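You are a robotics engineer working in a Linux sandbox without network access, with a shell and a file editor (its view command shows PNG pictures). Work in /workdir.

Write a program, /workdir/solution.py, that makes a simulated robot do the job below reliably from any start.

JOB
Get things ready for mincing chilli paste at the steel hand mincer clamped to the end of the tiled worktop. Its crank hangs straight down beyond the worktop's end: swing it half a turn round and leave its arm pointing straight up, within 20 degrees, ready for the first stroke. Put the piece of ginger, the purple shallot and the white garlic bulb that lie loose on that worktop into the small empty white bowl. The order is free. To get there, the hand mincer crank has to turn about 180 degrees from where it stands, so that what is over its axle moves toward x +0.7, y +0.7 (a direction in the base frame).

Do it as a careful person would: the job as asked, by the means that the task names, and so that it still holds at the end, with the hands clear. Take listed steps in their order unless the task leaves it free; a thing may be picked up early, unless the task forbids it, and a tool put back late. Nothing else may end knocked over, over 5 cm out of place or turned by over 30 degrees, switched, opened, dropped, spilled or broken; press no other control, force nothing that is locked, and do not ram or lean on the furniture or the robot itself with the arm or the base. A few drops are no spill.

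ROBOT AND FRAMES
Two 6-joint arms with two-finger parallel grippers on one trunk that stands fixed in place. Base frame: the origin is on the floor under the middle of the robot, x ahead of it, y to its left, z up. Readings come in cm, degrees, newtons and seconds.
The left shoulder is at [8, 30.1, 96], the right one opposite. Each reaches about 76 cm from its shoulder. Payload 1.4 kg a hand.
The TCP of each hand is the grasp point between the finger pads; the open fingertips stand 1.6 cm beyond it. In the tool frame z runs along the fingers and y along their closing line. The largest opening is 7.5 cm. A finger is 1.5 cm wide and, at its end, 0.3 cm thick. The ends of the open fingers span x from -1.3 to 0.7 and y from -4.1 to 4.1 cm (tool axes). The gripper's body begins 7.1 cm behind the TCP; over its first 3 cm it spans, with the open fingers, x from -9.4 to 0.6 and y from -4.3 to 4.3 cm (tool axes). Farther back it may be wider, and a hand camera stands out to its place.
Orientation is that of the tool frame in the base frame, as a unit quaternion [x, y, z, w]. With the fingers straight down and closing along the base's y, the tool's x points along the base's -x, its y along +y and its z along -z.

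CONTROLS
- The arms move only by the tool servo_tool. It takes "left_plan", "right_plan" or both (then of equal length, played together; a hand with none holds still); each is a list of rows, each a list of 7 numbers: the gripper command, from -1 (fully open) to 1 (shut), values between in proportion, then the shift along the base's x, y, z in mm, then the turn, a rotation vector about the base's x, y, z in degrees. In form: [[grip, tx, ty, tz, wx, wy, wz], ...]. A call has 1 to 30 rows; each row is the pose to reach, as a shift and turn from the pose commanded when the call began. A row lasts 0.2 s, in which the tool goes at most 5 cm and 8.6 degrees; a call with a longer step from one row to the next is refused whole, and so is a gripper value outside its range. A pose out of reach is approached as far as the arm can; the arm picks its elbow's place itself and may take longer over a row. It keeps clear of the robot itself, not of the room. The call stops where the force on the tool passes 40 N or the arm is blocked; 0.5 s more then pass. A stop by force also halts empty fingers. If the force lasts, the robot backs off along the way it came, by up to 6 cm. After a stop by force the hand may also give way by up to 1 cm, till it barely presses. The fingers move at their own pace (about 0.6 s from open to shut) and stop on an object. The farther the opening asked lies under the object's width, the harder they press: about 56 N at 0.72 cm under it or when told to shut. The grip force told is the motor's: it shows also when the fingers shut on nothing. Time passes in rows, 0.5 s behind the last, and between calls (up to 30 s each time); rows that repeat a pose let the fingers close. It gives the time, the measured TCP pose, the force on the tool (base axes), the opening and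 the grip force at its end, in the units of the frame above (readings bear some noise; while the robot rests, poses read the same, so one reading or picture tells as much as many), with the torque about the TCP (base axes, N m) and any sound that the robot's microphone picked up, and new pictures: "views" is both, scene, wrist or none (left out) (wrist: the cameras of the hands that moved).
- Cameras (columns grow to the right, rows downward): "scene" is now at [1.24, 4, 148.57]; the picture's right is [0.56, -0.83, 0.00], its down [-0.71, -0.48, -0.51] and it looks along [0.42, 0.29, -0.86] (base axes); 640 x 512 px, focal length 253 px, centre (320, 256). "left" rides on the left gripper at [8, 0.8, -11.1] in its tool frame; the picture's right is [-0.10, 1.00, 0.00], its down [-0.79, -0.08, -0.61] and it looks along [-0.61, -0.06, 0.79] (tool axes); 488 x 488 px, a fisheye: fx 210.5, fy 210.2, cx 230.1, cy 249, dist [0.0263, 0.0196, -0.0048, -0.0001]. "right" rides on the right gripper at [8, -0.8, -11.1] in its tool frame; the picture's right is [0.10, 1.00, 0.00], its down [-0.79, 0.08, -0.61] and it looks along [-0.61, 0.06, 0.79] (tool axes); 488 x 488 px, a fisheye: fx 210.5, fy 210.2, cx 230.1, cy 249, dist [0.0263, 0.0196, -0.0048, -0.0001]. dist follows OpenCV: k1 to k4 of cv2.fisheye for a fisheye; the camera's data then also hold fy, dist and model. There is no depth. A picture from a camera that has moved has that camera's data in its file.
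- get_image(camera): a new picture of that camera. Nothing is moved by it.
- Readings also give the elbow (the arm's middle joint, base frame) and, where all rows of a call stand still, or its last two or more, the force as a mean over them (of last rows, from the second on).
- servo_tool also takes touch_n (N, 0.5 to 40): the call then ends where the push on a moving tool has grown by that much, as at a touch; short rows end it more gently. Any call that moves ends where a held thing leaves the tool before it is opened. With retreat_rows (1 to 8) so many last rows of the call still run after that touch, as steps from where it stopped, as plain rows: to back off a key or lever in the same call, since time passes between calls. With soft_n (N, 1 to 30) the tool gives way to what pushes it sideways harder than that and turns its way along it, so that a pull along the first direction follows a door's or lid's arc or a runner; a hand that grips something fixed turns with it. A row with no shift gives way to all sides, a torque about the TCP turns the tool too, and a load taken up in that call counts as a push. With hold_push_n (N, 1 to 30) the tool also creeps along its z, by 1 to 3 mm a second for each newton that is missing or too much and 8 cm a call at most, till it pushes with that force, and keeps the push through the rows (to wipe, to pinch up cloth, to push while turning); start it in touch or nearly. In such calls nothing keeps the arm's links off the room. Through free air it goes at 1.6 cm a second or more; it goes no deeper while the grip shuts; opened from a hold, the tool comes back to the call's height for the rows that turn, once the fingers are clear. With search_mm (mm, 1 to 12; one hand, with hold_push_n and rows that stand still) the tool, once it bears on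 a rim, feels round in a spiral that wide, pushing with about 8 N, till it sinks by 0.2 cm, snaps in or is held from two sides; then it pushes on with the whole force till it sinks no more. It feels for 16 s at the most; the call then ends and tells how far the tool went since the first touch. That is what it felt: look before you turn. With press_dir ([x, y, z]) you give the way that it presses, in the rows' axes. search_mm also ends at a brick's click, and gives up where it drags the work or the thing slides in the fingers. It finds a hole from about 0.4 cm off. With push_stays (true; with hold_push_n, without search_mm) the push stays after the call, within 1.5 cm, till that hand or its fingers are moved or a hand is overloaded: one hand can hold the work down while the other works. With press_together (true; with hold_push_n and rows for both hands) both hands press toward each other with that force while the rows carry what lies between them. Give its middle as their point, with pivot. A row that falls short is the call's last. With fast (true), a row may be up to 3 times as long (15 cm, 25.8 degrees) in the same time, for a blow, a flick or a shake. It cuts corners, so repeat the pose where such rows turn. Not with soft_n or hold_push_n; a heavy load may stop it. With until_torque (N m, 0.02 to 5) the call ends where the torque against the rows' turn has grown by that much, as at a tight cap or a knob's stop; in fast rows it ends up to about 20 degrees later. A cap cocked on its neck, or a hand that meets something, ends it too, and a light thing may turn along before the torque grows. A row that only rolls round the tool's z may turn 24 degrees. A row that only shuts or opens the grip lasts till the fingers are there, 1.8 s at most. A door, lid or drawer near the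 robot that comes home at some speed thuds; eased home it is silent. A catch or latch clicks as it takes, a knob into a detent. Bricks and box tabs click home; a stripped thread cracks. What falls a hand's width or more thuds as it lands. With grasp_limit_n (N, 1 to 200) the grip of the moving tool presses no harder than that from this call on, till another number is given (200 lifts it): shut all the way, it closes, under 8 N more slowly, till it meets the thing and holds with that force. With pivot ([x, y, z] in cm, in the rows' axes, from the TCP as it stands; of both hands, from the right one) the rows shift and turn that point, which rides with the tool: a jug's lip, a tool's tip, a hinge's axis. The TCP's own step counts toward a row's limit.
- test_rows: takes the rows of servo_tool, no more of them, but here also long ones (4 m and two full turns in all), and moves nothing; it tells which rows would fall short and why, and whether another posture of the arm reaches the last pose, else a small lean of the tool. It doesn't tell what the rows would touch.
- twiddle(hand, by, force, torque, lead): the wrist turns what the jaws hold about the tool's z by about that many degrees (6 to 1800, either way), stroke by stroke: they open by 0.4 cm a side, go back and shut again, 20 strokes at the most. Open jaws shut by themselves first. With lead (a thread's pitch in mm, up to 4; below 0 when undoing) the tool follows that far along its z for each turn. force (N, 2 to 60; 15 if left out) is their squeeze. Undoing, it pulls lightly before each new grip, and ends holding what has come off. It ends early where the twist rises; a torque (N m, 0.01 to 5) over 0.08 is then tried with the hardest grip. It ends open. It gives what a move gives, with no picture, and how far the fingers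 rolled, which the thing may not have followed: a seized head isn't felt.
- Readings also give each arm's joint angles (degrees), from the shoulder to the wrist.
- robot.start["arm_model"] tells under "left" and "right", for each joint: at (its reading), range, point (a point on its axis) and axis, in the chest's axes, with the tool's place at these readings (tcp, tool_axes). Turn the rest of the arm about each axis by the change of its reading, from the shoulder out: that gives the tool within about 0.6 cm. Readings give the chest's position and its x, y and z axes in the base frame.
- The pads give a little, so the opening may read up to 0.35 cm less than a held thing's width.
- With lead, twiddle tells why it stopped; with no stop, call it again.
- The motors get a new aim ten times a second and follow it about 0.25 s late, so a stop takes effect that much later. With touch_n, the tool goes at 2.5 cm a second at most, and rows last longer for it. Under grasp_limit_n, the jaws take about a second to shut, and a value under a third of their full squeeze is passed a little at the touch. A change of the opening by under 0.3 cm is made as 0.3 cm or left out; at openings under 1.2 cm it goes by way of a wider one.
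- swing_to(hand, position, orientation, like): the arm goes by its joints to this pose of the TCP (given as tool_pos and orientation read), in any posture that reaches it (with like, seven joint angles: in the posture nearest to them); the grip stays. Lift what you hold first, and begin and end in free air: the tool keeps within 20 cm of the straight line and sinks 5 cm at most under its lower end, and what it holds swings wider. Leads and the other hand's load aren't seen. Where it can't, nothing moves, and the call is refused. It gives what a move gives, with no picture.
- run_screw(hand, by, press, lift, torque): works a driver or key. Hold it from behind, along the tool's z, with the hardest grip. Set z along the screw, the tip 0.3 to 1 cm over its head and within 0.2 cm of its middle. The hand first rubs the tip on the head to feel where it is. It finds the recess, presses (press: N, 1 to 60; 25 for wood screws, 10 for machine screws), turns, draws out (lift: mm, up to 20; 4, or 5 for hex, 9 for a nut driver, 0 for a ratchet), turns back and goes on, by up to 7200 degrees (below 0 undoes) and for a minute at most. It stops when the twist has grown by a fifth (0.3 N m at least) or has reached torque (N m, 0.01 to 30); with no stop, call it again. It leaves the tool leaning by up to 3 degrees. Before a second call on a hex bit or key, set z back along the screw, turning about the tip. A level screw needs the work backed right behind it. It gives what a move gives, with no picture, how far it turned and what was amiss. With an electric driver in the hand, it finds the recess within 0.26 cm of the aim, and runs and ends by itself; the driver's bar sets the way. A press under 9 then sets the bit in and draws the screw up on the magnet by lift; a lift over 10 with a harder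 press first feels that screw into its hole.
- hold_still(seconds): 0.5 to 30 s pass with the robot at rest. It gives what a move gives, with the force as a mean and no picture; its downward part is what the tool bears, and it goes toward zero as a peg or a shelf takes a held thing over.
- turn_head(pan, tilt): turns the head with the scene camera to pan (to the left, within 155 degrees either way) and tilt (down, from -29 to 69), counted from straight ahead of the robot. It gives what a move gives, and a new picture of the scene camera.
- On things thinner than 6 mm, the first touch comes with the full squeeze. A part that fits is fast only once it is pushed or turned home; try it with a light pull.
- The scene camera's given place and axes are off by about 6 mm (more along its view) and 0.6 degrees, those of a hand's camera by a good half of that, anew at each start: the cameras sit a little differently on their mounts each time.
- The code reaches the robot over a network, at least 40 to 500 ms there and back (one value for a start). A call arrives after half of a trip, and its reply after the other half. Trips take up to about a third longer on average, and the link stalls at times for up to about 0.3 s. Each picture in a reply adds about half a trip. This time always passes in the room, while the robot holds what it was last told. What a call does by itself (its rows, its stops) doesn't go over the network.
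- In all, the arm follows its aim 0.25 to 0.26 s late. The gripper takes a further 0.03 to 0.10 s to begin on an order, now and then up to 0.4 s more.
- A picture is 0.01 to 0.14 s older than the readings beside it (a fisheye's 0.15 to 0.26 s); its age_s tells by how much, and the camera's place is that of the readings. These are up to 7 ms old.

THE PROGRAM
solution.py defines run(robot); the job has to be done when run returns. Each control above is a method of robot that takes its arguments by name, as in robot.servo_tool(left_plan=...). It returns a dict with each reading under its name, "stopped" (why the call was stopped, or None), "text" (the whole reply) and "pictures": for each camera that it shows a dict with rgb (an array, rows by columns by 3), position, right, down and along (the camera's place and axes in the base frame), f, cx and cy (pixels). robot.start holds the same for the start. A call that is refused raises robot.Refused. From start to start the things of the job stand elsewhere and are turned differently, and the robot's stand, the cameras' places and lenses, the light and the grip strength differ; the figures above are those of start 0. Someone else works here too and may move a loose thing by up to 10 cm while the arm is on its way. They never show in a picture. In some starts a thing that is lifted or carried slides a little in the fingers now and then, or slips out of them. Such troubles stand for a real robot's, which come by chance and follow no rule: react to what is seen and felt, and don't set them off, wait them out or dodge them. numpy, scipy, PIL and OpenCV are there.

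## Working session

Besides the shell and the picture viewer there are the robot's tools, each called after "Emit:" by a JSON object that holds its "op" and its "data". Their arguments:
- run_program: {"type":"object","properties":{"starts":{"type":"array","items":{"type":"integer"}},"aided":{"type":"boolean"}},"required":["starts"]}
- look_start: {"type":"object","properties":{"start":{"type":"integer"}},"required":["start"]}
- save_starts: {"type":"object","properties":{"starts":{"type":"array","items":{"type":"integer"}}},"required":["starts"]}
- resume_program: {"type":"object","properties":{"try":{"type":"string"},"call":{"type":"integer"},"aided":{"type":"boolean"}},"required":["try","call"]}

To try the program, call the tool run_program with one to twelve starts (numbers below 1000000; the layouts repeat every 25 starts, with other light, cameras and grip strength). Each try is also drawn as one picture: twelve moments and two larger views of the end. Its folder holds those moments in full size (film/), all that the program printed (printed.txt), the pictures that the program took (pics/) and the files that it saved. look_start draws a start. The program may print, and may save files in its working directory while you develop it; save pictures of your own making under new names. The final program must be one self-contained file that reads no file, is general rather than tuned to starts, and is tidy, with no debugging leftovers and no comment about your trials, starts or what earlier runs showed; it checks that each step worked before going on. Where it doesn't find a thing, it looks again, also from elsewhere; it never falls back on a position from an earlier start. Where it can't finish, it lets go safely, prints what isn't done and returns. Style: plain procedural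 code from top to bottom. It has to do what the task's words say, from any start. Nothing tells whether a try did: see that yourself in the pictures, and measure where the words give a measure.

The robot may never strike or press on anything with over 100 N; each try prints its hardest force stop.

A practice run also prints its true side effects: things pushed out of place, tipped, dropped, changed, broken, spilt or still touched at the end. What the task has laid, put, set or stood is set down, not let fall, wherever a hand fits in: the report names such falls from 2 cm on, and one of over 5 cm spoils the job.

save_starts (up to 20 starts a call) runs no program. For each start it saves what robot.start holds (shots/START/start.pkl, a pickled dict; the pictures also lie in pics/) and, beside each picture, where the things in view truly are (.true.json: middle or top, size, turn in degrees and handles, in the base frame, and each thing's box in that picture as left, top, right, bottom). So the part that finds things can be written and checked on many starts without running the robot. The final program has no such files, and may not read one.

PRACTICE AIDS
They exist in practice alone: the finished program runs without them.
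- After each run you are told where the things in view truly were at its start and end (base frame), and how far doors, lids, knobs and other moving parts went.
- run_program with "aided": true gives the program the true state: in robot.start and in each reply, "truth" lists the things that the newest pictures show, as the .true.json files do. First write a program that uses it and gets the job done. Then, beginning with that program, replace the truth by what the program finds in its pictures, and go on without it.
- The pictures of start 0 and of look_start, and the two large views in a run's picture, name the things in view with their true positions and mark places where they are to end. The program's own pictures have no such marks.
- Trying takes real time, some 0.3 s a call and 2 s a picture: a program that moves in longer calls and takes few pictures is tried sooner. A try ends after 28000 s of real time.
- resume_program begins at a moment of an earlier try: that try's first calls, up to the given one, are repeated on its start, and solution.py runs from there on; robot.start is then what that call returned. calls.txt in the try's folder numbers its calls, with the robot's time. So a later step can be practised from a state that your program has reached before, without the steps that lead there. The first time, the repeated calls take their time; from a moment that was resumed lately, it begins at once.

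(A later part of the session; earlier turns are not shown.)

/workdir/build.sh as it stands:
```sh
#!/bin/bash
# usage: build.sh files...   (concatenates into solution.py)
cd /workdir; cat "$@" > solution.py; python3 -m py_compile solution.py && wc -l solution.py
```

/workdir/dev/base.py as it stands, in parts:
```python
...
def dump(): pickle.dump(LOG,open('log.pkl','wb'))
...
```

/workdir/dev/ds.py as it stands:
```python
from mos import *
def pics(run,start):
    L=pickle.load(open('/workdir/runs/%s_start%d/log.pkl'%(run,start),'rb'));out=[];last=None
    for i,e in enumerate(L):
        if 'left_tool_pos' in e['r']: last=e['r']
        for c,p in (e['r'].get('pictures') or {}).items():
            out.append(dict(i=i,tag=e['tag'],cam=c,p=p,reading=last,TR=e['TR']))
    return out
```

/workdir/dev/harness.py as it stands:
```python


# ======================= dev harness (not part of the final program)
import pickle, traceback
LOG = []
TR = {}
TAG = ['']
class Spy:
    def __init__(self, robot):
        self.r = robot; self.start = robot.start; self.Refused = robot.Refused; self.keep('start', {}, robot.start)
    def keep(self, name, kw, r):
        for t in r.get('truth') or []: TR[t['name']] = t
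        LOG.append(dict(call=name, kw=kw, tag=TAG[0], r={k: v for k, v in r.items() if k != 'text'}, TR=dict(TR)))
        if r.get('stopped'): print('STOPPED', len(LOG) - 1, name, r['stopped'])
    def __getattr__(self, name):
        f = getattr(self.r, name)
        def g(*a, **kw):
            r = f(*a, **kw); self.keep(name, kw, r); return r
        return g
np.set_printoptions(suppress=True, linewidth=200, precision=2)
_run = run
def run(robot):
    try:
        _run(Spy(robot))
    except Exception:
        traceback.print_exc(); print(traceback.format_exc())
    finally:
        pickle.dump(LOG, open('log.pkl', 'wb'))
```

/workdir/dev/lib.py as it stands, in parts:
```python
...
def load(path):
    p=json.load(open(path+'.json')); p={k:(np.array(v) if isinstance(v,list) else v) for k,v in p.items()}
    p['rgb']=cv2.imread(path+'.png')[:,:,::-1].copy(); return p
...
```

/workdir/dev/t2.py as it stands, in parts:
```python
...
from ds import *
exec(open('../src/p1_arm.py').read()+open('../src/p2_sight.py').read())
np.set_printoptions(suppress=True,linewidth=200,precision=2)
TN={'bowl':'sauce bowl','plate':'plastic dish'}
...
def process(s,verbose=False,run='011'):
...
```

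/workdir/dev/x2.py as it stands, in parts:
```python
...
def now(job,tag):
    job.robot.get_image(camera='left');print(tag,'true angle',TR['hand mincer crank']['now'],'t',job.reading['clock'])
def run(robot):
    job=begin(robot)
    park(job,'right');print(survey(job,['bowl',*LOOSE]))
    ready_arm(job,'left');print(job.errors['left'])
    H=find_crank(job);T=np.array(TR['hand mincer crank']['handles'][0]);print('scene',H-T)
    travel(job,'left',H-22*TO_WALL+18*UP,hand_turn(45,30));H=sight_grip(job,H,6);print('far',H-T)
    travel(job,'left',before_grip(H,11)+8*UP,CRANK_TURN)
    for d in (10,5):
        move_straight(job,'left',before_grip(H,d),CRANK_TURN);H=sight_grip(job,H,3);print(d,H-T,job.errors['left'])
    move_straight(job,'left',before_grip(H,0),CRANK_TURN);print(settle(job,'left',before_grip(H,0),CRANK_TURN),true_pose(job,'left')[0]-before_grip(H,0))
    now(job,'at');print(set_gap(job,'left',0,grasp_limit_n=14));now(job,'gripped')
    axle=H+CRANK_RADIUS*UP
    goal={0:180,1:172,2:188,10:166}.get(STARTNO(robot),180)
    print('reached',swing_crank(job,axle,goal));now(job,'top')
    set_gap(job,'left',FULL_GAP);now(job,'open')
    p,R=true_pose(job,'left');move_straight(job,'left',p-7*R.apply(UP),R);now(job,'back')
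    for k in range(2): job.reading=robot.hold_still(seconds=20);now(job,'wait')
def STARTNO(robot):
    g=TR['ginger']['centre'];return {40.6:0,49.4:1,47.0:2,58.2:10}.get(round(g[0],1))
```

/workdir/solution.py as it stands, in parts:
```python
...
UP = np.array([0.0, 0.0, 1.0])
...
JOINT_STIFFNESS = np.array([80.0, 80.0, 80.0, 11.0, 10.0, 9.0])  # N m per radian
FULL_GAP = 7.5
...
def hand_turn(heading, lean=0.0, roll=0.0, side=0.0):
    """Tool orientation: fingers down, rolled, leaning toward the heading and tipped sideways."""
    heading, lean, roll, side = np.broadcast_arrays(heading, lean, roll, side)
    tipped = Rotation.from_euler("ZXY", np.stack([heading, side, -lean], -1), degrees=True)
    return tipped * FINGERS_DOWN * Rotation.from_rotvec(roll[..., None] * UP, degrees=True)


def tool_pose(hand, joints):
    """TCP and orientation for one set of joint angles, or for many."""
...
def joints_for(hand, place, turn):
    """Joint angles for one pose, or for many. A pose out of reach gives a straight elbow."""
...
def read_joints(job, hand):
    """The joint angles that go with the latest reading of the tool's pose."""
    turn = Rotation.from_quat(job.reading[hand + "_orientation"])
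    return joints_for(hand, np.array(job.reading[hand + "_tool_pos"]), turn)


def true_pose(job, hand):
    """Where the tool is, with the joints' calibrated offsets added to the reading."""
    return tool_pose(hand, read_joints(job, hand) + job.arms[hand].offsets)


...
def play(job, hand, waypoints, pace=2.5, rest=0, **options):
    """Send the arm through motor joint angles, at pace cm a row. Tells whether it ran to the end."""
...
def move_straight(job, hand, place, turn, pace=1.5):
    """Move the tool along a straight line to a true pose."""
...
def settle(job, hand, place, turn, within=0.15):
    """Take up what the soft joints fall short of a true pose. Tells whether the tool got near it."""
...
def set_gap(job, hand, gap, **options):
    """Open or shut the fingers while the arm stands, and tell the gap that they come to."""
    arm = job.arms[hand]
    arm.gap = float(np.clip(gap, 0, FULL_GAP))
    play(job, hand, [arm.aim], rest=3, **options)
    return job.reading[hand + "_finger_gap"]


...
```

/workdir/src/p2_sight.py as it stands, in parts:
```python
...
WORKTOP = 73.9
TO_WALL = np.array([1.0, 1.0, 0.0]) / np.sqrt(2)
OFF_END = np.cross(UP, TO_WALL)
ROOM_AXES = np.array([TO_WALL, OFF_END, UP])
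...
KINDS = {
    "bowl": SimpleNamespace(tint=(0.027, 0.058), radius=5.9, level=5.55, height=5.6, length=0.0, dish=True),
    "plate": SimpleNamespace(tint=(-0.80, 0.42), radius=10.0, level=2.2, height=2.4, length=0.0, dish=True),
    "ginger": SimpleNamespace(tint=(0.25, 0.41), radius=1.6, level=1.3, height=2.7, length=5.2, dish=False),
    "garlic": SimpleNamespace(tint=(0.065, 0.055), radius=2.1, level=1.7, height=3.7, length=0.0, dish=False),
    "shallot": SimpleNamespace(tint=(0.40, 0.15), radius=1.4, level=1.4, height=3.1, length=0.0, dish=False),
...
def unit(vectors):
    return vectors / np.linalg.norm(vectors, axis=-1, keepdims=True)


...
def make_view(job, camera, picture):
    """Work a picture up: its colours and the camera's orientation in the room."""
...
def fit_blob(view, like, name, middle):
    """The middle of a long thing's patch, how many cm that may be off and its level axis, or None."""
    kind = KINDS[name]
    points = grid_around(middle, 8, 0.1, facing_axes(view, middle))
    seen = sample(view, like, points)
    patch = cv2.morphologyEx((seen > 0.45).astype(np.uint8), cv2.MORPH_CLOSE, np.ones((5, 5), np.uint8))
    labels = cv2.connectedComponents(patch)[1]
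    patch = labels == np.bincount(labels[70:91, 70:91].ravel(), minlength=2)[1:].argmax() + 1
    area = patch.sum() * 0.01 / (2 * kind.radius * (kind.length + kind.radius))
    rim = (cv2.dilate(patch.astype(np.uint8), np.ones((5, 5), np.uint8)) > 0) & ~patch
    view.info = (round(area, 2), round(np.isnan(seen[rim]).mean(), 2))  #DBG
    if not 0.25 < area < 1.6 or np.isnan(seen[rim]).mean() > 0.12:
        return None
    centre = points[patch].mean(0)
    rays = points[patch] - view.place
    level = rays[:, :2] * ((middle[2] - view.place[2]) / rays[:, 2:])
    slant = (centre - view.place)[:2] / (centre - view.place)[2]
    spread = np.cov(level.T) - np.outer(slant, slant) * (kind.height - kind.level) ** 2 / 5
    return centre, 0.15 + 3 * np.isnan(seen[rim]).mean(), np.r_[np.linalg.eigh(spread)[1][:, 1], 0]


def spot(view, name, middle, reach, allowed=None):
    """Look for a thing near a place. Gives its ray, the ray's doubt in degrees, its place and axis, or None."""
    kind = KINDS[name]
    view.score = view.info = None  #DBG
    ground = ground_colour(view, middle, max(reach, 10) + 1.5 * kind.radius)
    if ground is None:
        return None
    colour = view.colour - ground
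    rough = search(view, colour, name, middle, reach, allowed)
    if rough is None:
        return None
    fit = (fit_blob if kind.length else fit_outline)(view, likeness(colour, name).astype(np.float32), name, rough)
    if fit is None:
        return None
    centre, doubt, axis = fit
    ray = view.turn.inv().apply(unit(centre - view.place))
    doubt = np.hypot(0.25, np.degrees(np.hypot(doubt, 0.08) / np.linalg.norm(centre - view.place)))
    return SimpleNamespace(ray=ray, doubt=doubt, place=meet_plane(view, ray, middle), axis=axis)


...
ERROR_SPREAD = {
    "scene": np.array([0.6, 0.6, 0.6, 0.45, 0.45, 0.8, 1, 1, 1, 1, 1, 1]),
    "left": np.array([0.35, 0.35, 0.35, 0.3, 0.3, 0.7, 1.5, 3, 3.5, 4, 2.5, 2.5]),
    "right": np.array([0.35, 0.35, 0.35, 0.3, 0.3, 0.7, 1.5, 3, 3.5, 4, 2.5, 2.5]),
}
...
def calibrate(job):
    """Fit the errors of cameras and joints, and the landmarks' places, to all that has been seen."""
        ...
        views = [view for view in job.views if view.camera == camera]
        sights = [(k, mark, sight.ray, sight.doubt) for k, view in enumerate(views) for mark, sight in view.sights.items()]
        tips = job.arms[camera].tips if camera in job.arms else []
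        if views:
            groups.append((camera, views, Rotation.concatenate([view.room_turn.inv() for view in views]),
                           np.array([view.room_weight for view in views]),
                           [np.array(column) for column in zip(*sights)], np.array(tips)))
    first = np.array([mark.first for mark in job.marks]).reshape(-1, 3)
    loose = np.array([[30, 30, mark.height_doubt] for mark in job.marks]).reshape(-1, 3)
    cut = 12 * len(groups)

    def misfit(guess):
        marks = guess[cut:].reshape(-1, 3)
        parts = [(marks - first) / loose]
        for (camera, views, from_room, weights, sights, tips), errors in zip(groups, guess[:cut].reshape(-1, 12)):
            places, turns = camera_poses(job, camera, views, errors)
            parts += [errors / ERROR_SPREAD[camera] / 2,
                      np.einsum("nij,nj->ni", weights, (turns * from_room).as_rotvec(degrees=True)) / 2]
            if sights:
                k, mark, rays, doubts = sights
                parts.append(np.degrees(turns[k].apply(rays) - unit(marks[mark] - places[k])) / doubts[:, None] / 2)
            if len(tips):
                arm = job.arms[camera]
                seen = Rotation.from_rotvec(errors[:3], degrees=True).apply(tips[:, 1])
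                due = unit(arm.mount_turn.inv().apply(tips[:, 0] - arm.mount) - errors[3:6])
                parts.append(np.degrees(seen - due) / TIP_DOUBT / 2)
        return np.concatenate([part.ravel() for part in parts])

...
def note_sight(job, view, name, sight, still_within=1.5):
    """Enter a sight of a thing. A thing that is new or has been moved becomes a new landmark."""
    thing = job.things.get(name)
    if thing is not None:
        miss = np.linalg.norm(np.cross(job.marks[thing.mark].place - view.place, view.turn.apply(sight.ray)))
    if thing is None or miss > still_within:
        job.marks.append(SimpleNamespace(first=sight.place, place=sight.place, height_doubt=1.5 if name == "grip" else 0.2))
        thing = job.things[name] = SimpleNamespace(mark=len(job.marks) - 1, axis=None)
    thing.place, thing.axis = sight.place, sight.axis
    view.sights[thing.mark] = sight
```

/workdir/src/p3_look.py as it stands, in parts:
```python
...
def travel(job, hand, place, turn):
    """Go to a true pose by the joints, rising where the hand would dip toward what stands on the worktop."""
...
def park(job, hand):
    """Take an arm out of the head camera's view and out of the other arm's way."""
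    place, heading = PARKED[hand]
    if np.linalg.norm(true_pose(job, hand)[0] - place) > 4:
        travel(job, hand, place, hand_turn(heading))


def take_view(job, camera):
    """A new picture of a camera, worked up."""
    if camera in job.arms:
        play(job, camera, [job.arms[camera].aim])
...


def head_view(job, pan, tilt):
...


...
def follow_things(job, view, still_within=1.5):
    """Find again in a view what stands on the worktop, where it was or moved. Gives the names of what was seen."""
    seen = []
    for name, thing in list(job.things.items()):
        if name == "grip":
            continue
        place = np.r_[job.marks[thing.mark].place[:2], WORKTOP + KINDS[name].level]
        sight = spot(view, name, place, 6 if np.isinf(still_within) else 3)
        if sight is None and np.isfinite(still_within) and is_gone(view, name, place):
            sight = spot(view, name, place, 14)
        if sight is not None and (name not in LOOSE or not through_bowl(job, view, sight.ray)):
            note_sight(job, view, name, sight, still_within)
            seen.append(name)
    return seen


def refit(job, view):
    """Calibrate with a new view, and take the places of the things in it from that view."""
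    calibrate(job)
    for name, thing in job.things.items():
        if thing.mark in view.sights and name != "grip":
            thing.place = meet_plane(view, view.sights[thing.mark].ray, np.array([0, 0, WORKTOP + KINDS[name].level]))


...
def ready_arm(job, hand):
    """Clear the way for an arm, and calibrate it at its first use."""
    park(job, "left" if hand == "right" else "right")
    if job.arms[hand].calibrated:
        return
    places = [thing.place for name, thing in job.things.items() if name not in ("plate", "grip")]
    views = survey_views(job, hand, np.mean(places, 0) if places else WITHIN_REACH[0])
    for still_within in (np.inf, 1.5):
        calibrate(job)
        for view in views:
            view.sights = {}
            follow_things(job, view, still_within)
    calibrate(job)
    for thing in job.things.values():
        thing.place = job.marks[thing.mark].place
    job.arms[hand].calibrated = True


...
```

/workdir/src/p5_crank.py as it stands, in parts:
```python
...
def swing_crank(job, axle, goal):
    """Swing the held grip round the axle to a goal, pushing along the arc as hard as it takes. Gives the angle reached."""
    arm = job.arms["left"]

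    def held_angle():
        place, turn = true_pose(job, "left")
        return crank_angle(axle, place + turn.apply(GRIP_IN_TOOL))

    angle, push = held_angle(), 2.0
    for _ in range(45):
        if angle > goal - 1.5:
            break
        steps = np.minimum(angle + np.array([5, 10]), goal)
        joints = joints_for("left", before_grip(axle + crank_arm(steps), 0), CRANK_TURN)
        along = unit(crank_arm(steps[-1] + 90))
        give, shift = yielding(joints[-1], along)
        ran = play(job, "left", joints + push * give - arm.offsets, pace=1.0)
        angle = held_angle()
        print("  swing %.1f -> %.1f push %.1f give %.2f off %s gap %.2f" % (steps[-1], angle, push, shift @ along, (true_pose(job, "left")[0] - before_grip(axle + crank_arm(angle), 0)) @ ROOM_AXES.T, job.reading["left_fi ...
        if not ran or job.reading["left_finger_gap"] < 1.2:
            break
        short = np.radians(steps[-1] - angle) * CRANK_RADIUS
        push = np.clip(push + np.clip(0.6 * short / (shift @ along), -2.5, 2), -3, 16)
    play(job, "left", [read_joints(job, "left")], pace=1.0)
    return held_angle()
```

Emit:
{"op": "run_program", "data": {"starts": [0], "aided": true}}

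```text
start 0: the program ran to its end; ended at 126 s after 62 calls; force stops 0; side effects: none; picture: runs/012_start0/film.png
truly, at the start (base frame, cm): hand mincer crank middle [58.4, 53.3, 79.6], turned to 0.0 degrees (shut 0.0, open 360.0); ginger middle [40.6, 16.4, 75.2], turned -30.0 degrees; sauce bowl middle [57.4, 4.9, 76.7], turned -162.0 degrees; shallot middle [41.3, 3.8, 75.4], turned 162.0 degrees; garlic middle [46.1, -2.3, 75.8], turned -40.0 degrees; chilli middle [53.2, 28.5, 74.5], turned 165.0 degrees; chilli middle [53.6, 33.8, 74.4], turned 6.0 degrees; chilli middle [58.5, 38.0, 74.5], turned -109.0 degrees
truly, at the end (base frame, cm): hand mincer crank middle [58.0, 52.9, 97.3], turned to 176.6 degrees (shut 0.0, open 360.0); ginger middle [40.6, 16.4, 75.2], turned -30.0 degrees; sauce bowl middle [57.4, 4.9, 76.7], turned -162.0 degrees; shallot middle [41.3, 3.8, 75.4], turned 162.0 degrees; garlic middle [46.1, -2.3, 75.8], turned -40.0 degrees; chilli middle [58.5, 38.0, 74.5], turned -109.0 degrees; chilli middle [53.6, 33.8, 74.4], turned 6.0 degrees; chilli middle [53.2, 28.5, 74.5], turned 165.0 degrees; chilli middle [63.1, 27.2, 75.2], turned -150.0 degrees; chilli middle [65.6, 26.3, 75.3], turned 40.0 degrees; plastic dish middle [65.8, 24.7, 75.0], turned -135.0 degrees; chilli middle [66.4, 23.7, 75.3], turned -131.0 degrees; turmeric jar middle [83.6, 49.6, 129.9], turned -40.0 degrees; chilli middle [68.9, 22.5, 75.2], turned 62.0 degrees
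truly, parts that move: hand mincer crank turns from 0 (shut) to 360 (open) degrees: 0 at the start, 0 to 176.6 on the way, 176.6 at the end
[]
[-0.15  0.2   0.23 -0.03 -0.11  0.26 -0.63 -1.    0.49 -1.65 -2.42 -0.03]
scene [ 0.56 -0.04  0.  ]
far [ 0.95 -0.    0.  ]
10 [ 1.23 -0.06  0.34] [-0.14  0.16  0.16 -0.   -0.09  0.21 -0.82 -0.75  0.18 -1.63 -2.39 -0.24]
5 [1.49 0.16 0.2 ] [-0.21  0.21  0.19 -0.01 -0.11  0.19 -0.89 -0.58 -0.05 -1.49 -2.43 -0.33]
True [-0.07 -0.04 -0.31]
at true angle 0.0 t 50.3
2.28
gripped true angle 0.2 t 55.3
  swing 9.3 -> 8.2 push 2.0 give 0.16 off [ 0.01 -0.31  0.08] gap 2.24
  swing 18.2 -> 17.4 push 2.7 give 0.11 off [ 0.01 -0.31  0.04] gap 2.22
  swing 27.4 -> 26.7 push 3.6 give 0.10 off [ 0.03 -0.36  0.06] gap 2.24
  swing 36.7 -> 36.1 push 4.5 give 0.14 off [ 0.03 -0.37  0.05] gap 2.24
  swing 46.1 -> 45.4 push 4.9 give 0.23 off [-0.01 -0.37  0.  ] gap 2.26
  swing 55.4 -> 54.6 push 5.3 give 0.36 off [-0.08 -0.38 -0.05] gap 2.30
  swing 64.6 -> 63.2 push 5.6 give 0.50 off [-0.17 -0.39 -0.09] gap 2.32
  swing 73.2 -> 70.8 push 5.9 give 0.65 off [-0.28 -0.37 -0.1 ] gap 2.32
  swing 80.8 -> 77.4 push 6.3 give 0.77 off [-0.32 -0.31 -0.08] gap 2.32
  swing 87.4 -> 84.1 push 6.8 give 0.87 off [-0.25 -0.28 -0.04] gap 2.32
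  swing 94.1 -> 94.2 push 7.2 give 0.95 off [-0.08 -0.21  0.01] gap 2.30
  swing 104.2 -> 109.1 push 7.2 give 1.04 off [ 0.06 -0.19  0.01] gap 2.26
  swing 119.1 -> 122.8 push 6.7 give 1.05 off [-0.04 -0.19  0.06] gap 2.26
  swing 132.8 -> 134.8 push 6.3 give 0.92 off [-0.   -0.14  0.03] gap 2.24
  swing 144.8 -> 144.9 push 6.0 give 0.74 off [-0.02 -0.14  0.03] gap 2.24
  swing 154.9 -> 154.3 push 6.0 give 0.55 off [-0.03 -0.1   0.05] gap 2.22
  swing 164.3 -> 163.9 push 6.1 give 0.39 off [-0.   -0.08  0.01] gap 2.20
  swing 173.9 -> 173.4 push 6.3 give 0.24 off [-0.   -0.04 -0.01] gap 2.20
  swing 180.0 -> 179.7 push 6.5 give 0.18 off [-0.   -0.04  0.02] gap 2.19
reached 179.30800382087085
top true angle 176.6 t 80.3
open true angle 176.6 t 82.3
back true angle 176.6 t 84.1
wait true angle 176.6 t 104.9
wait true angle 176.6 t 125.6
```

```bash
cd /workdir/src; python3 - <<'E'
s=open('p2_sight.py').read()
old=s[s.index("    centre = points[patch].mean(0)"):s.index("def spot(")]
new='''    rays = points[patch] - view.place
    sight = rays.mean(0)
    level = rays[:, :2] * ((middle[2] - view.place[2]) / rays[:, 2:])
    spread = np.cov(level.T) - np.outer(sight[:2], sight[:2]) / sight[2] ** 2 * (kind.height - kind.level) ** 2 / 5
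    axis = np.r_[np.linalg.eigh(spread)[1][:, 1], 0]
    # The nearer end looks larger, so the middle is taken in the plane through the axis.
    normal = sight - (sight @ axis) * axis
    depth = np.clip((sight @ normal) / (rays @ normal), 0.7, 1.4)
    centre = view.place + np.average(rays * depth[:, None], 0, depth ** 3)
    return centre, 0.15 + 3 * np.isnan(seen[rim]).mean(), axis


'''
s=s.replace(old,new)
open('p2_sight.py','w').write(s)
s=open('p5_crank.py').read()
s=s.replace('        print("  swing','        0 and print("  swing')
open('p5_crank.py','w').write(s)
E
cd ..; ./build.sh src/p1_arm.py src/p2_sight.py src/p3_look.py src/p5_crank.py dev/x2.py dev/harness.py
```

```text
885 solution.py
```

Emit:
{"op": "run_program", "data": {"starts": [1,2,10], "aided": true}}

```text
start 1: the program ran to its end; ended at 122 s after 53 calls; force stops 0; side effects: none; picture: runs/013_start1/film.png
truly, at the start (base frame, cm): hand mincer crank middle [61.9, 49.8, 79.6], turned to 0.0 degrees (shut 0.0, open 360.0); ginger middle [49.4, 15.3, 75.2], turned 72.0 degrees; sauce bowl middle [60.9, 0.6, 76.7], turned 31.0 degrees; shallot middle [52.4, 7.7, 75.4], turned -179.0 degrees; garlic middle [45.2, 3.8, 75.8], turned 37.0 degrees; chilli middle [56.8, 24.9, 74.5], turned 165.0 degrees; chilli middle [57.1, 30.3, 74.4], turned 6.0 degrees; chilli middle [62.0, 34.5, 74.5], turned -109.0 degrees
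truly, at the end (base frame, cm): hand mincer crank middle [61.9, 49.8, 79.6], turned to -0.1 degrees (shut 0.0, open 360.0); ginger middle [49.4, 15.3, 75.2], turned 72.0 degrees; sauce bowl middle [60.9, 0.6, 76.7], turned 31.0 degrees; shallot middle [52.4, 7.7, 75.4], turned -179.0 degrees; garlic middle [45.2, 3.8, 75.8], turned 37.0 degrees; chilli middle [57.1, 30.3, 74.4], turned 6.0 degrees; chilli middle [62.0, 34.5, 74.5], turned -109.0 degrees; chilli middle [56.8, 24.9, 74.5], turned 165.0 degrees; chilli middle [66.7, 23.7, 75.2], turned -150.0 degrees; chilli middle [69.1, 22.8, 75.3], turned 40.0 degrees; plastic dish middle [69.3, 21.2, 75.0], turned -135.0 degrees; chilli middle [69.9, 20.2, 75.3], turned -131.0 degrees; chilli middle [72.4, 19.0, 75.2], turned 62.0 degrees
truly, parts that move: hand mincer crank turns from 0 (shut) to 360 (open) degrees: 0 at the start, -0.1 to 83.2 on the way, -0.1 at the end
[]
[-0.16  0.24  0.2  -0.23  0.44  0.48  0.49 -1.5   1.1  -2.64  0.42  0.36]
scene [0.77 0.2  0.  ]
far [ 1.23 -0.09  0.  ]
10 [ 0.83 -0.66  0.6 ] [-0.21  0.24  0.13 -0.22  0.44  0.45  0.12 -1.31  0.94 -2.67  0.52 -0.03]
5 [ 0.92 -0.59  0.59] [-0.21  0.24  0.13 -0.21  0.45  0.44  0.16 -1.12  0.72 -2.63  0.53  0.02]
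True [ 0.06 -0.02 -0.06]
at true angle 0.0 t 50.3
2.38
gripped true angle 0.1 t 55.8
STOPPED 43 servo_tool stopped in row 2 (left hand): the arm was blocked (hand on something outside); the commanded pose is now the measured one
reached 85.13259664853541
top true angle 83.2 t 74.3
open true angle -0.1 t 77.4
back true angle -0.1 t 79.5
wait true angle -0.1 t 100.6
wait true angle -0.1 t 121.8

start 2: the program ran to its end; ended at 121 s after 51 calls; force stops 0; side effects: none; picture: runs/013_start2/film.png
truly, at the start (base frame, cm): hand mincer crank middle [58.4, 53.3, 79.6], turned to 0.0 degrees (shut 0.0, open 360.0); ginger middle [47.0, 16.1, 75.2], turned -159.0 degrees; sauce bowl middle [59.9, -4.5, 76.7], turned 65.0 degrees; shallot middle [40.3, 9.9, 75.4], turned 96.0 degrees; garlic middle [46.2, 1.1, 75.8], turned -27.0 degrees; chilli middle [53.2, 28.5, 74.5], turned 165.0 degrees; chilli middle [53.6, 33.8, 74.4], turned 6.0 degrees; chilli middle [58.5, 38.0, 74.5], turned -109.0 degrees; chilli middle [63.1, 27.2, 75.2], turned -150.0 degrees
truly, at the end (base frame, cm): hand mincer crank middle [58.5, 53.4, 79.6], turned to -0.7 degrees (shut 0.0, open 360.0); ginger middle [47.0, 16.1, 75.2], turned -159.0 degrees; sauce bowl middle [59.9, -4.5, 76.7], turned 65.0 degrees; shallot middle [40.3, 9.9, 75.4], turned 96.0 degrees; garlic middle [46.2, 1.1, 75.8], turned -27.0 degrees; chilli middle [53.6, 33.8, 74.4], turned 6.0 degrees; chilli middle [58.5, 38.0, 74.5], turned -109.0 degrees; chilli middle [53.2, 28.5, 74.5], turned 165.0 degrees; chilli middle [63.1, 27.2, 75.2], turned -150.0 degrees; chilli middle [65.6, 26.3, 75.3], turned 40.0 degrees; plastic dish middle [65.8, 24.7, 75.0], turned -135.0 degrees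; chilli middle [66.4, 23.7, 75.3], turned -131.0 degrees; chilli middle [68.9, 22.5, 75.2], turned 62.0 degrees
truly, parts that move: hand mincer crank turns from 0 (shut) to 360 (open) degrees: 0 at the start, -0.7 to 73.4 on the way, -0.7 at the end
[]
[ 0.12  0.34  0.36  0.07  0.02 -0.19  0.81  1.57 -1.28  3.23 -0.06 -0.55]
scene [ 0.44 -0.46  0.  ]
far [-0.57  0.19  0.  ]
10 [-2.04 -1.25  1.05] [ 0.15  0.37  0.31  0.07  0.04 -0.27 -0.04 -0.31  0.71  3.18  0.03 -1.5 ]
5 [-1.9  -1.21  0.96] [ 0.11  0.41  0.34  0.06  0.03 -0.26 -0.2  -0.3   0.7   3.23 -0.02 -1.68]
True [-0.02 -0.05 -0.06]
at true angle 0.0 t 51.4
2.4
gripped true angle 0.0 t 56.8
STOPPED 41 servo_tool stopped in row 3 (left hand): the arm was blocked (hand on something outside); the commanded pose is now the measured one
reached 77.16895766854742
top true angle 73.4 t 73.4
open true angle -0.7 t 75.8
back true angle -0.7 t 78.0
wait true angle -0.7 t 99.2
wait true angle -0.7 t 120.3

start 10: the program ran to its end; ended at 126 s after 52 calls; force stops 0; side effects: none; picture: runs/013_start10/film.png
truly, at the start (base frame, cm): hand mincer crank middle [65.5, 53.3, 79.6], turned to 0.0 degrees (shut 0.0, open 360.0); ginger middle [58.2, 13.5, 75.2], turned 138.0 degrees; sauce bowl middle [67.0, -1.2, 76.7], turned 110.0 degrees; shallot middle [49.3, 12.4, 75.4], turned 89.0 degrees; garlic middle [43.2, 6.7, 75.8], turned -143.0 degrees; chilli middle [60.3, 28.5, 74.5], turned 165.0 degrees; chilli middle [60.7, 33.8, 74.4], turned 6.0 degrees; chilli middle [65.6, 38.0, 74.5], turned -109.0 degrees
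truly, at the end (base frame, cm): hand mincer crank middle [65.6, 53.4, 79.6], turned to -0.9 degrees (shut 0.0, open 360.0); ginger middle [58.2, 13.5, 75.2], turned 138.0 degrees; sauce bowl middle [67.0, -1.2, 76.7], turned 110.0 degrees; shallot middle [49.3, 12.4, 75.4], turned 89.0 degrees; garlic middle [43.2, 6.7, 75.8], turned -143.0 degrees; chilli middle [60.7, 33.8, 74.4], turned 6.0 degrees; chilli middle [65.6, 38.0, 74.5], turned -109.0 degrees; chilli middle [60.3, 28.5, 74.5], turned 165.0 degrees; chilli middle [70.2, 27.2, 75.2], turned -150.0 degrees; chilli middle [72.7, 26.3, 75.3], turned 40.0 degrees; plastic dish middle [72.8, 24.8, 75.0], turned -135.0 degrees; chilli middle [73.5, 23.7, 75.3], turned -131.0 degrees; chilli middle [75.9, 22.5, 75.2], turned 62.0 degrees
truly, parts that move: hand mincer crank turns from 0 (shut) to 360 (open) degrees: 0 at the start, -0.9 to 75.5 on the way, -0.9 at the end
[]
[-0.08 -0.04 -0.02  0.02 -0.01  0.32  0.86 -0.06  0.01  1.17  0.47  0.45]
scene [ 0.36 -0.2   0.  ]
far [-0.23  0.21  0.  ]
10 [-1.   -0.66  0.8 ] [-0.02 -0.07 -0.11  0.04  0.02  0.27  0.4  -0.77  0.65  1.26  0.52  0.02]
5 [-0.84 -0.57  0.74] [-0.03 -0.06 -0.1   0.04  0.02  0.26  0.37 -0.63  0.48  1.3   0.5  -0.01]
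True [ 0.04 -0.02  0.01]
at true angle 0.0 t 53.0
2.38
gripped true angle 0.0 t 58.8
STOPPED 42 servo_tool stopped in row 2 (left hand): the arm was blocked (hand on something outside); the commanded pose is now the measured one
reached 79.23630148733542
top true angle 75.5 t 77.6
open true angle -0.9 t 80.1
back true angle -0.9 t 82.4
wait true angle -0.9 t 103.7
wait true angle -0.9 t 125.0
```

```bash
cd /workdir/dev; cat > t5.py <<'E'
from t2 import *
for run,s in [('012',0),('013',1),('013',2),('013',10)]:
    L=pickle.load(open('../runs/%s_start%d/log.pkl'%(run,s),'rb'));print(s)
    job=SimpleNamespace(reading=L[0]['r']);aim=None;on=False
    P=np.array(L[0]['r']['left_tool_pos']);R=Rotation.from_quat(L[0]['r']['left_orientation'])
    for i,e in enumerate(L):
        r=e['r']
        if e['call']=='servo_tool' and 'left_plan' in e['kw']:
            row=np.array(e['kw']['left_plan'][-1]);P=P+row[1:4]/10;R=Rotation.from_rotvec(row[4:],degrees=True)*R
            job.reading=r;q=read_joints(job,'left')
            if 'grasp_limit_n' in e['kw']: on=True;P0=np.array(r['left_tool_pos'])
            d=(np.array(r['left_tool_pos'])-P0)@ROOM_AXES.T if on else 0
            if on and row[0]>0 and (7<d[2]<15 or r['stopped']): print(' ',i,len(e['kw']['left_plan']),r['clock'],'moved',d,'lead',(P-r['left_tool_pos'])@ROOM_AXES.T,'dq',joints_for('left',P,R)-q,'F',np.array(r['left_contact_force'])@ROOM_AXES.T)
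            if r['stopped']: break
E
python3 t5.py
```

```text
0
  41 3 65.6 moved [-10.75  -0.45   7.21] lead [ 1.52 -0.58  5.02] dq [-0.22 -2.57 -0.67 -5.91 -1.18 -1.57] F [ 3.82 -0.99 -8.8 ]
  42 3 66.8 moved [-11.13  -0.4    8.46] lead [ 1.85 -0.6   6.03] dq [-0.14 -2.71 -1.03 -7.6  -1.4  -1.36] F [ 1.98 -0.28 -8.5 ]
  43 3 68.0 moved [-11.25  -0.37   9.77] lead [ 2.08 -0.57  6.82] dq [ 0.16 -2.9  -1.4  -8.55 -1.01 -1.35] F [-0.14 -0.   -8.3 ]
  44 3 69.2 moved [-11.07  -0.33  11.75] lead [ 2.13 -0.52  6.89] dq [ 0.22 -2.63 -2.06 -7.95 -1.03 -2.17] F [-1.84 -0.28 -7.2 ]
  45 3 70.5 moved [-10.31  -0.33  14.52] lead [ 1.79 -0.27  6.39] dq [ 0.16 -2.52 -2.08 -6.43 -1.33 -3.11] F [-1.56 -0.   -7.7 ]
1
  39 3 68.2 moved [-11.12  -0.16   7.41] lead [ 1.86 -1.02  6.1 ] dq [-0.11 -2.87 -1.1  -7.63 -1.31 -0.7 ] F [ 0.57 -0.28 -9.  ]
  40 2 69.3 moved [-11.36  -0.12   8.11] lead [ 2.21 -1.11  7.29] dq [ 0.05 -3.48 -1.62 -8.5  -1.34 -0.84] F [-0.35  0.49 -9.1 ]
  41 2 70.5 moved [-11.55  -0.05   8.85] lead [ 2.57 -1.21  8.31] dq [  0.15  -3.25  -2.07 -10.8   -1.5   -0.94] F [ -1.98  -0.14 -10.3 ]
  42 2 71.7 moved [-11.63  -0.05   9.57] lead [ 2.85 -1.19  9.34] dq [  0.31  -3.51  -2.54 -11.98  -1.65  -1.09] F [-3.75  0.21 -9.7 ]
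  43 2 73.3 moved [-11.93  -0.05  10.22] lead [ 3.36 -1.13 10.4 ] dq [  0.7   -2.97  -2.97 -15.09  -1.7   -1.1 ] F [ 1.63 -1.91 -1.3 ]
2
  39 3 69.2 moved [-11.26  -0.37   7.65] lead [ 1.75 -0.62  7.03] dq [-0.1  -2.79 -1.45 -9.6  -1.24 -1.07] F [  0.92  -1.06 -12.  ]
  40 3 70.6 moved [-11.58  -0.35   8.47] lead [ 2.1  -0.59  8.26] dq [  0.07  -3.22  -2.17 -10.64  -1.43  -1.2 ] F [  0.42  -0.42 -13.2 ]
  41 3 72.5 moved [-11.79  -0.28   8.38] lead [ 2.4  -0.6  10.25] dq [  0.3   -4.12  -2.28 -13.6   -1.29  -1.23] F [ 2.97 -1.84 -2.8 ]
10
  39 3 72.2 moved [-11.14  -0.28   7.37] lead [ 1.8  -0.8   7.29] dq [-0.06 -3.18 -1.45 -8.47 -1.09 -0.57] F [  1.91  -2.05 -11.2 ]
  40 3 73.6 moved [-11.41  -0.23   8.23] lead [ 2.09 -0.8   8.44] dq [ 0.11 -3.41 -1.97 -9.87 -1.07 -0.89] F [-0.14  0.14 -9.2 ]
  41 2 74.8 moved [-11.6   -0.13   8.89] lead [ 2.36 -0.82  9.68] dq [  0.12  -3.68  -2.56 -11.24  -1.46  -1.21] F [  1.7   -2.97 -13.4 ]
  42 2 76.6 moved [-11.89  -0.18   8.79] lead [ 2.77 -0.69 11.5 ] dq [  0.44  -4.13  -2.62 -14.6   -1.58  -1.17] F [ 2.05 -1.34 -0.7 ]
```

```bash
cd /workdir/dev; cat > t6.py <<'E'
from t2 import *
OUT=[]
for s in range(12):
    job,D,TR=process(s);H=np.array(TR['hand mincer crank']['handles'][0])
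    for d in D:
        if d['tag'].startswith('crank'):
            job.reading=d['reading'];v=make_view(job,'left',d['p'])
            sg=spot(v,'grip',H,5,lambda p:1)
            if sg: note_sight(job,v,'grip',sg,9)
            for n in('plate','ginger'):
                sg=spot(v,n,job.things[n].place,4)
                if sg: note_sight(job,v,n,sg,9)
    names={t.mark:n for n,t in job.things.items()}
    T={n:np.r_[TR[TN.get(n,n)]['centre'][:2],WORKTOP+KINDS[n].level] if n!='grip' else H for n in job.things}
    for h,a in job.arms.items():
        OUT.append(dict(s=s,h=h,mount=a.mount,mt=a.mount_turn,tips=np.array(a.tips),T=T,views=[dict(q=v.joints,R=v.room_turn,W=v.room_weight,S=[(names[m],g.ray,g.doubt) for m,g in v.sights.items() if m in names]) for v in job.views if v.camera==h]))
pickle.dump(OUT,open('cal.pkl','wb'))
E
python3 t6.py; cat > t7.py <<'E'
from t2 import *
OUT=pickle.load(open('cal.pkl','rb'))
def torques(h,q):
    # unit weights at hand centre, forearm centre
    def com(q):
        p,R=tool_pose(h,q);return (p+R.apply([-3,0,-11]))[...,2]
    return np.stack([-(com(q+.1*e)-com(q))/np.radians(.1)/50 for e in np.eye(6)],-1)
def fit(o,sag,free=0,show=False):
    h=o['h'];q=np.array([v['q'] for v in o['views']]);G=torques(h,q)
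    Rm=Rotation.concatenate([v['R'].inv() for v in o['views']]);W=np.array([v['W'] for v in o['views']])
    S=[(k,n,r,d) for k,v in enumerate(o['views']) for n,r,d in v['S']];k=np.array([x[0] for x in S]);P=np.array([o['T'][x[1]] for x in S]);ry=np.array([x[2] for x in S]);db=np.array([x[3]*(2 if x[1]=='ginger' else 1) for x in S])
    def f(x,split=False):
        p,R=tool_pose(h,q+x[6:12]+G*(sag+free*x[12:18]));p=p+R.apply(o['mount']);R=R*o['mt'];p=p+R.apply(x[3:6]);R=R*Rotation.from_rotvec(x[:3],degrees=True)
        e=(R*Rm).as_rotvec(degrees=True);b=np.degrees(R[k].apply(ry)-unit(P-p[k]))
        if split: return e,b,p,R
        r=[x[:12]/ERROR_SPREAD[h],x[12:],np.einsum('nij,nj->ni',W,e),b/db[:,None]]
        t=o['tips']
        if len(t): r.append(np.degrees(Rotation.from_rotvec(x[:3],degrees=True).apply(t[:,1])-unit(o['mt'].inv().apply(t[:,0]-o['mount'])-x[3:6]))/.25)
        return np.concatenate([a.ravel() for a in r])/2
    r=least_squares(f,np.zeros(18),loss='soft_l1');e,b,p,R=f(r.x,True)
    return r,e,b,S,p,R
if __name__=='__main__':
  for o in OUT:
    if o['h']!='left': continue
    r0,e0,b0,S,p,R=fit(o,np.zeros(6));r1,e1,b1,S,p,R=fit(o,np.zeros(6),np.array([0,4,4,6,6,6]))
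    g=[i for i,x in enumerate(S) if x[1]=='grip']
    print(o['s'],'cost %.1f %.1f'%(r0.cost,r1.cost),'sag',r1.x[13:]*[4,4,6,6,6],'ori',e0.std(0),e1.std(0),'grip',np.linalg.norm(b0[g],axis=1),np.linalg.norm(b1[g],axis=1),(b0[g[-1]]@ROOM_AXES.T))
E
python3 t7.py
```

```text
0 cost 7.1 4.9 sag [ 1.28 -2.66  3.32  2.52 -1.5 ] ori [0.31 0.27 0.17] [0.31 0.29 0.16] grip [1.07 1.43 1.81] [1.16 0.45 0.65] [ 0.94 -0.85  1.29]
1 cost 8.4 6.3 sag [ 2.27 -2.78  2.48  3.24  0.43] ori [0.4  0.33 0.25] [0.41 0.4  0.18] grip [1.13 0.97 2.48] [1.21 0.33 1.35] [ 1.29 -1.6   1.38]
2 cost 11.4 9.9 sag [ 0.67  2.62  1.96 11.08 -4.81] ori [0.49 0.27 0.12] [0.45 0.39 0.1 ] grip [0.74 2.33 4.14] [0.57 1.51 2.98] [-2.07  3.58 -0.02]
3 cost 6.7 4.7 sag [ 1.77 -1.9   4.02  3.62 -1.16] ori [0.38 0.4  0.22] [0.34 0.31 0.18] grip [0.77 0.85 1.56] [0.93 0.34 0.61] [ 0.74 -0.59  1.25]
4 cost 4.2 3.5 sag [ 0.43  0.81  1.39  9.29 -1.55] ori [0.32 0.22 0.16] [0.25 0.21 0.15] grip [0.46 0.62 1.3 ] [0.53 0.61 1.08] [-0.54  1.12  0.37]
5 cost 3.9 3.3 sag [ 1.06  0.32  2.26  6.73 -1.3 ] ori [0.25 0.13 0.2 ] [0.18 0.09 0.19] grip [0.36 0.41 0.89] [0.54 0.48 0.82] [-0.26  0.73  0.45]
6 cost 5.5 4.8 sag [-0.25  1.85  2.76  5.37 -2.38] ori [0.27 0.26 0.22] [0.25 0.3  0.2 ] grip [0.57 0.57 2.05] [0.52 0.33 1.6 ] [-1.07  1.74 -0.14]
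7 cost 8.1 6.3 sag [ 1.7  -2.61  1.37 -1.38  4.11] ori [0.36 0.17 0.3 ] [0.41 0.2  0.21] grip [1.46 0.75 2.24] [1.39 0.18 1.3 ] [ 1.2  -1.44  1.23]
8 cost 5.6 4.2 sag [ 1.33  1.99  0.7  10.04  0.25] ori [0.35 0.1  0.19] [0.23 0.13 0.19] grip [0.27 0.84 1.32] [0.32 0.63 0.74] [-0.64  1.15 -0.04]
9 cost 9.7 7.9 sag [ 1.7   1.32  0.84 16.26 -1.91] ori [0.67 0.26 0.22] [0.52 0.25 0.24] grip [0.62 1.08 2.01] [0.41 0.64 1.54] [-0.99  1.75 -0.07]
10 cost 4.1 3.3 sag [ 1.66  0.84  0.27  9.86 -0.33] ori [0.29 0.16 0.18] [0.21 0.12 0.13] grip [0.14 0.58 1.5 ] [0.25 0.56 1.4 ] [-0.5   1.29  0.58]
11 cost 5.0 4.3 sag [ 0.97  0.14  2.63  8.09 -0.41] ori [0.45 0.23 0.2 ] [0.37 0.2  0.2 ] grip [0.56 0.63 1.05] [0.68 0.46 0.9 ] [-0.16  0.71  0.76]
```

```bash
cd /workdir/src; cat > p5_crank.py <<'E'


# ---------------------------------------------------------------- the crank

CRANK_RADIUS = 11.0
CRANK_TURN = hand_turn(45, 70, -90)
CRANK_SQUEEZE = 6
GRIP_IN_TOOL = np.array([-0.3, 0.0, -0.5])
MOST_LEAD = 8.5  # cm by which the command may run ahead of the soft arm


def crank_arm(angle):
    """From the axle to the wooden grip. The angle is 0 when it hangs and grows as it swings up on the near side."""
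    angle = np.radians(angle)
    return -CRANK_RADIUS * (np.multiply.outer(np.sin(angle), TO_WALL) + np.multiply.outer(np.cos(angle), UP))


def spot_grip(job, view, place, reach):
    """Look for the crank's wooden grip, which lies level along the axle, beyond all that is on the worktop."""
    edge = max((thing.place @ OFF_END for thing in job.things.values()), default=-np.inf)
    sight = spot(view, "grip", place, reach, lambda points: points @ OFF_END > edge + 4)
    return sight if sight is not None and abs(sight.axis @ OFF_END) > 0.85 else None


def crank_views(job):
    """Views of the crank with the hands clear of it, one after another: the head's, then the left hand's."""
    park(job, "right")
    travel(job, "left", [26, 0, 99], hand_turn(-45))
    views = [lambda: head_view(job, 35, 50)]
    yield head_view(job, 35, 50)
    for place in ([42, 36, 106], [48, 30, 104]):
        travel(job, "left", place, hand_turn(40, 45))
        yield take_view(job, "left")


def find_axle(job):
    """Find the hanging grip, and give the place on the axle over it, or None."""
    for view in crank_views(job):
        calibrate(job)
        sight = spot_grip(job, view, np.array([58.0, 52.0, WORKTOP + KINDS["grip"].level]), 20)
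        if sight is not None:
            return sight.place - crank_arm(0)
    return None


def see_crank_angle(job, axle):
    """The crank's angle as it is seen with the hands clear, or None."""
    for view in crank_views(job):
        calibrate(job)
        for rest in (180, 0):
            sight = spot_grip(job, view, axle + crank_arm(rest), 8)
            if sight is not None:
                angles = rest + np.arange(-40, 31)
                misses = np.cross(axle + crank_arm(angles) - view.place, view.turn.apply(sight.ray))
                return angles[np.linalg.norm(misses, axis=1).argmin()]
    return None


def before_grip(place, distance):
    """The TCP's place when the hand is this far short of holding a grip there."""
    return place - CRANK_TURN.apply(GRIP_IN_TOOL + distance * UP)


def take_grip(job, place):
    """Close in on the grip, crossing the rays to it from view to view, and take hold. Tells whether it is held."""
    travel(job, "left", before_grip(place, 12) + 8 * UP, CRANK_TURN)
    weights, weighted, count = np.eye(3) / 2.0 ** 2, place / 2.0 ** 2, 0
    for distance, rise in ((12, 8), (11, -1), (5, 0), (0, 0)):
        if distance < 10 and not count:
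            return False
        aim = before_grip(place, distance) + rise * UP
        if not move_straight(job, "left", aim, CRANK_TURN):
            return False
        view = take_view(job, "left")
        calibrate(job)
        sight = spot_grip(job, view, place, 5)
        if sight is not None:
            ray = view.turn.apply(sight.ray)
            across = (np.eye(3) - np.outer(ray, ray)) / (0.012 * np.linalg.norm(place - view.place)) ** 2
            weights, weighted, count = weights + across, weighted + across @ view.place, count + 1
            place = np.linalg.solve(weights, weighted)
        print("  grip", distance, sight is not None, view.info, (place - TR["hand mincer crank"]["handles"][0]) @ ROOM_AXES.T)  #DBG
    if count < 2 or not settle(job, "left", before_grip(place, 0), CRANK_TURN, 0.3):
        return False
    return 1.7 < set_gap(job, "left", 0, grasp_limit_n=CRANK_SQUEEZE) < 3.2


def held_grip(job):
    place, turn = true_pose(job, "left")
    return place + turn.apply(GRIP_IN_TOOL)


def yielding(joints, force):
    """By how much the left arm's soft joints give when the tool pushes with this force, and the tool with them."""
    place = tool_pose("left", joints)[0]
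    levers = (tool_pose("left", joints + 0.1 * np.eye(6))[0] - place) / np.radians(0.1)
    give = levers @ force / 100 / JOINT_STIFFNESS
    return np.degrees(give), give @ levers


def swing_crank(job, angle, goal):
    """Swing the held grip round the axle, pushing along the arc as hard as it takes. Gives the angle reached."""
    arm = job.arms["left"]
    axle = held_grip(job) - crank_arm(angle)
    way, push = np.sign(goal - angle), 2.0
    for _ in range(40):
        left = way * (goal - angle)
        if left < 1.5:
            break
        steps = angle + way * np.minimum([5, 10], left)
        joints = joints_for("left", before_grip(axle + crank_arm(steps), 0), CRANK_TURN)
        along = way * unit(crank_arm(steps[-1] + 90))
        give, shift = yielding(joints[-1], along)
        push = min(push, MOST_LEAD / np.linalg.norm(shift))
        play(job, "left", joints + push * give - arm.offsets, pace=1.0)
        reach = axle - held_grip(job)
        angle = (np.degrees(np.arctan2(reach @ TO_WALL, reach @ UP)) + 90) % 360 - 90
        SW.append("%.0f:%.1f/%.1f" % (angle, push, np.hypot(reach @ TO_WALL, reach @ UP) - CRANK_RADIUS))  #DBG
        if job.reading["left_finger_gap"] < 1.2:
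            break
        short = np.radians(way * (steps[-1] - angle)) * CRANK_RADIUS
        push = np.clip(push + np.clip(0.6 * short / (shift @ along), -2.5, 2), -3, 14)
    play(job, "left", [read_joints(job, "left")], pace=1.0)
    return angle


def leave_grip(job):
    """Open the hand and draw it straight back from the grip."""
    set_gap(job, "left", FULL_GAP)
    place, turn = true_pose(job, "left")
    move_straight(job, "left", place - 9 * turn.apply(UP), turn)
E
sed -i '/views = \[lambda: head_view/d' p5_crank.py
python3 - <<'E'
s=open('p2_sight.py').read()
s=s.replace(', height_doubt=1.5 if name == "grip" else 0.2))','))').replace('''    loose = np.array([[30, 30, mark.height_doubt] for mark in job.marks]).reshape(-1, 3)\n''','').replace("(marks - first) / loose","(marks - first) / [30, 30, 0.25]")
open('p2_sight.py','w').write(s)
s=open('p3_look.py').read()
s=s.replace('''        if name == "grip":\n            continue\n''','').replace(' and name != "grip":',':').replace('if name not in ("plate", "grip")','if name != "plate"')
open('p3_look.py','w').write(s)
s=open('../dev/x2.py').read()
a=s.index("    ready_arm(job,'left')");b=s.index("def STARTNO")
s=s[:a]+'''    ready_arm(job,'left')
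    axle=find_axle(job);T=np.array(TR['hand mincer crank']['handles'][0]);print('scene',(axle+crank_arm(0)-T)@ROOM_AXES.T)
    print(take_grip(job,axle+crank_arm(0)),job.reading['left_grasp_force'],job.reading['left_finger_gap']);now(job,'gripped')
    goal={0:180,1:172,2:190,10:166}.get(STARTNO(robot),180)
    print('reached',swing_crank(job,0,goal),*SW);now(job,'top')
    leave_grip(job);now(job,'back')
    job.reading=robot.hold_still(seconds=20);now(job,'wait')
    print('seen',see_crank_angle(job,axle))
SW=[]
'''+s[b:]
open('../dev/x2.py','w').write(s)
E
cd ..; ./build.sh src/p1_arm.py src/p2_sight.py src/p3_look.py src/p5_crank.py dev/x2.py dev/harness.py
```

```text
919 solution.py
```

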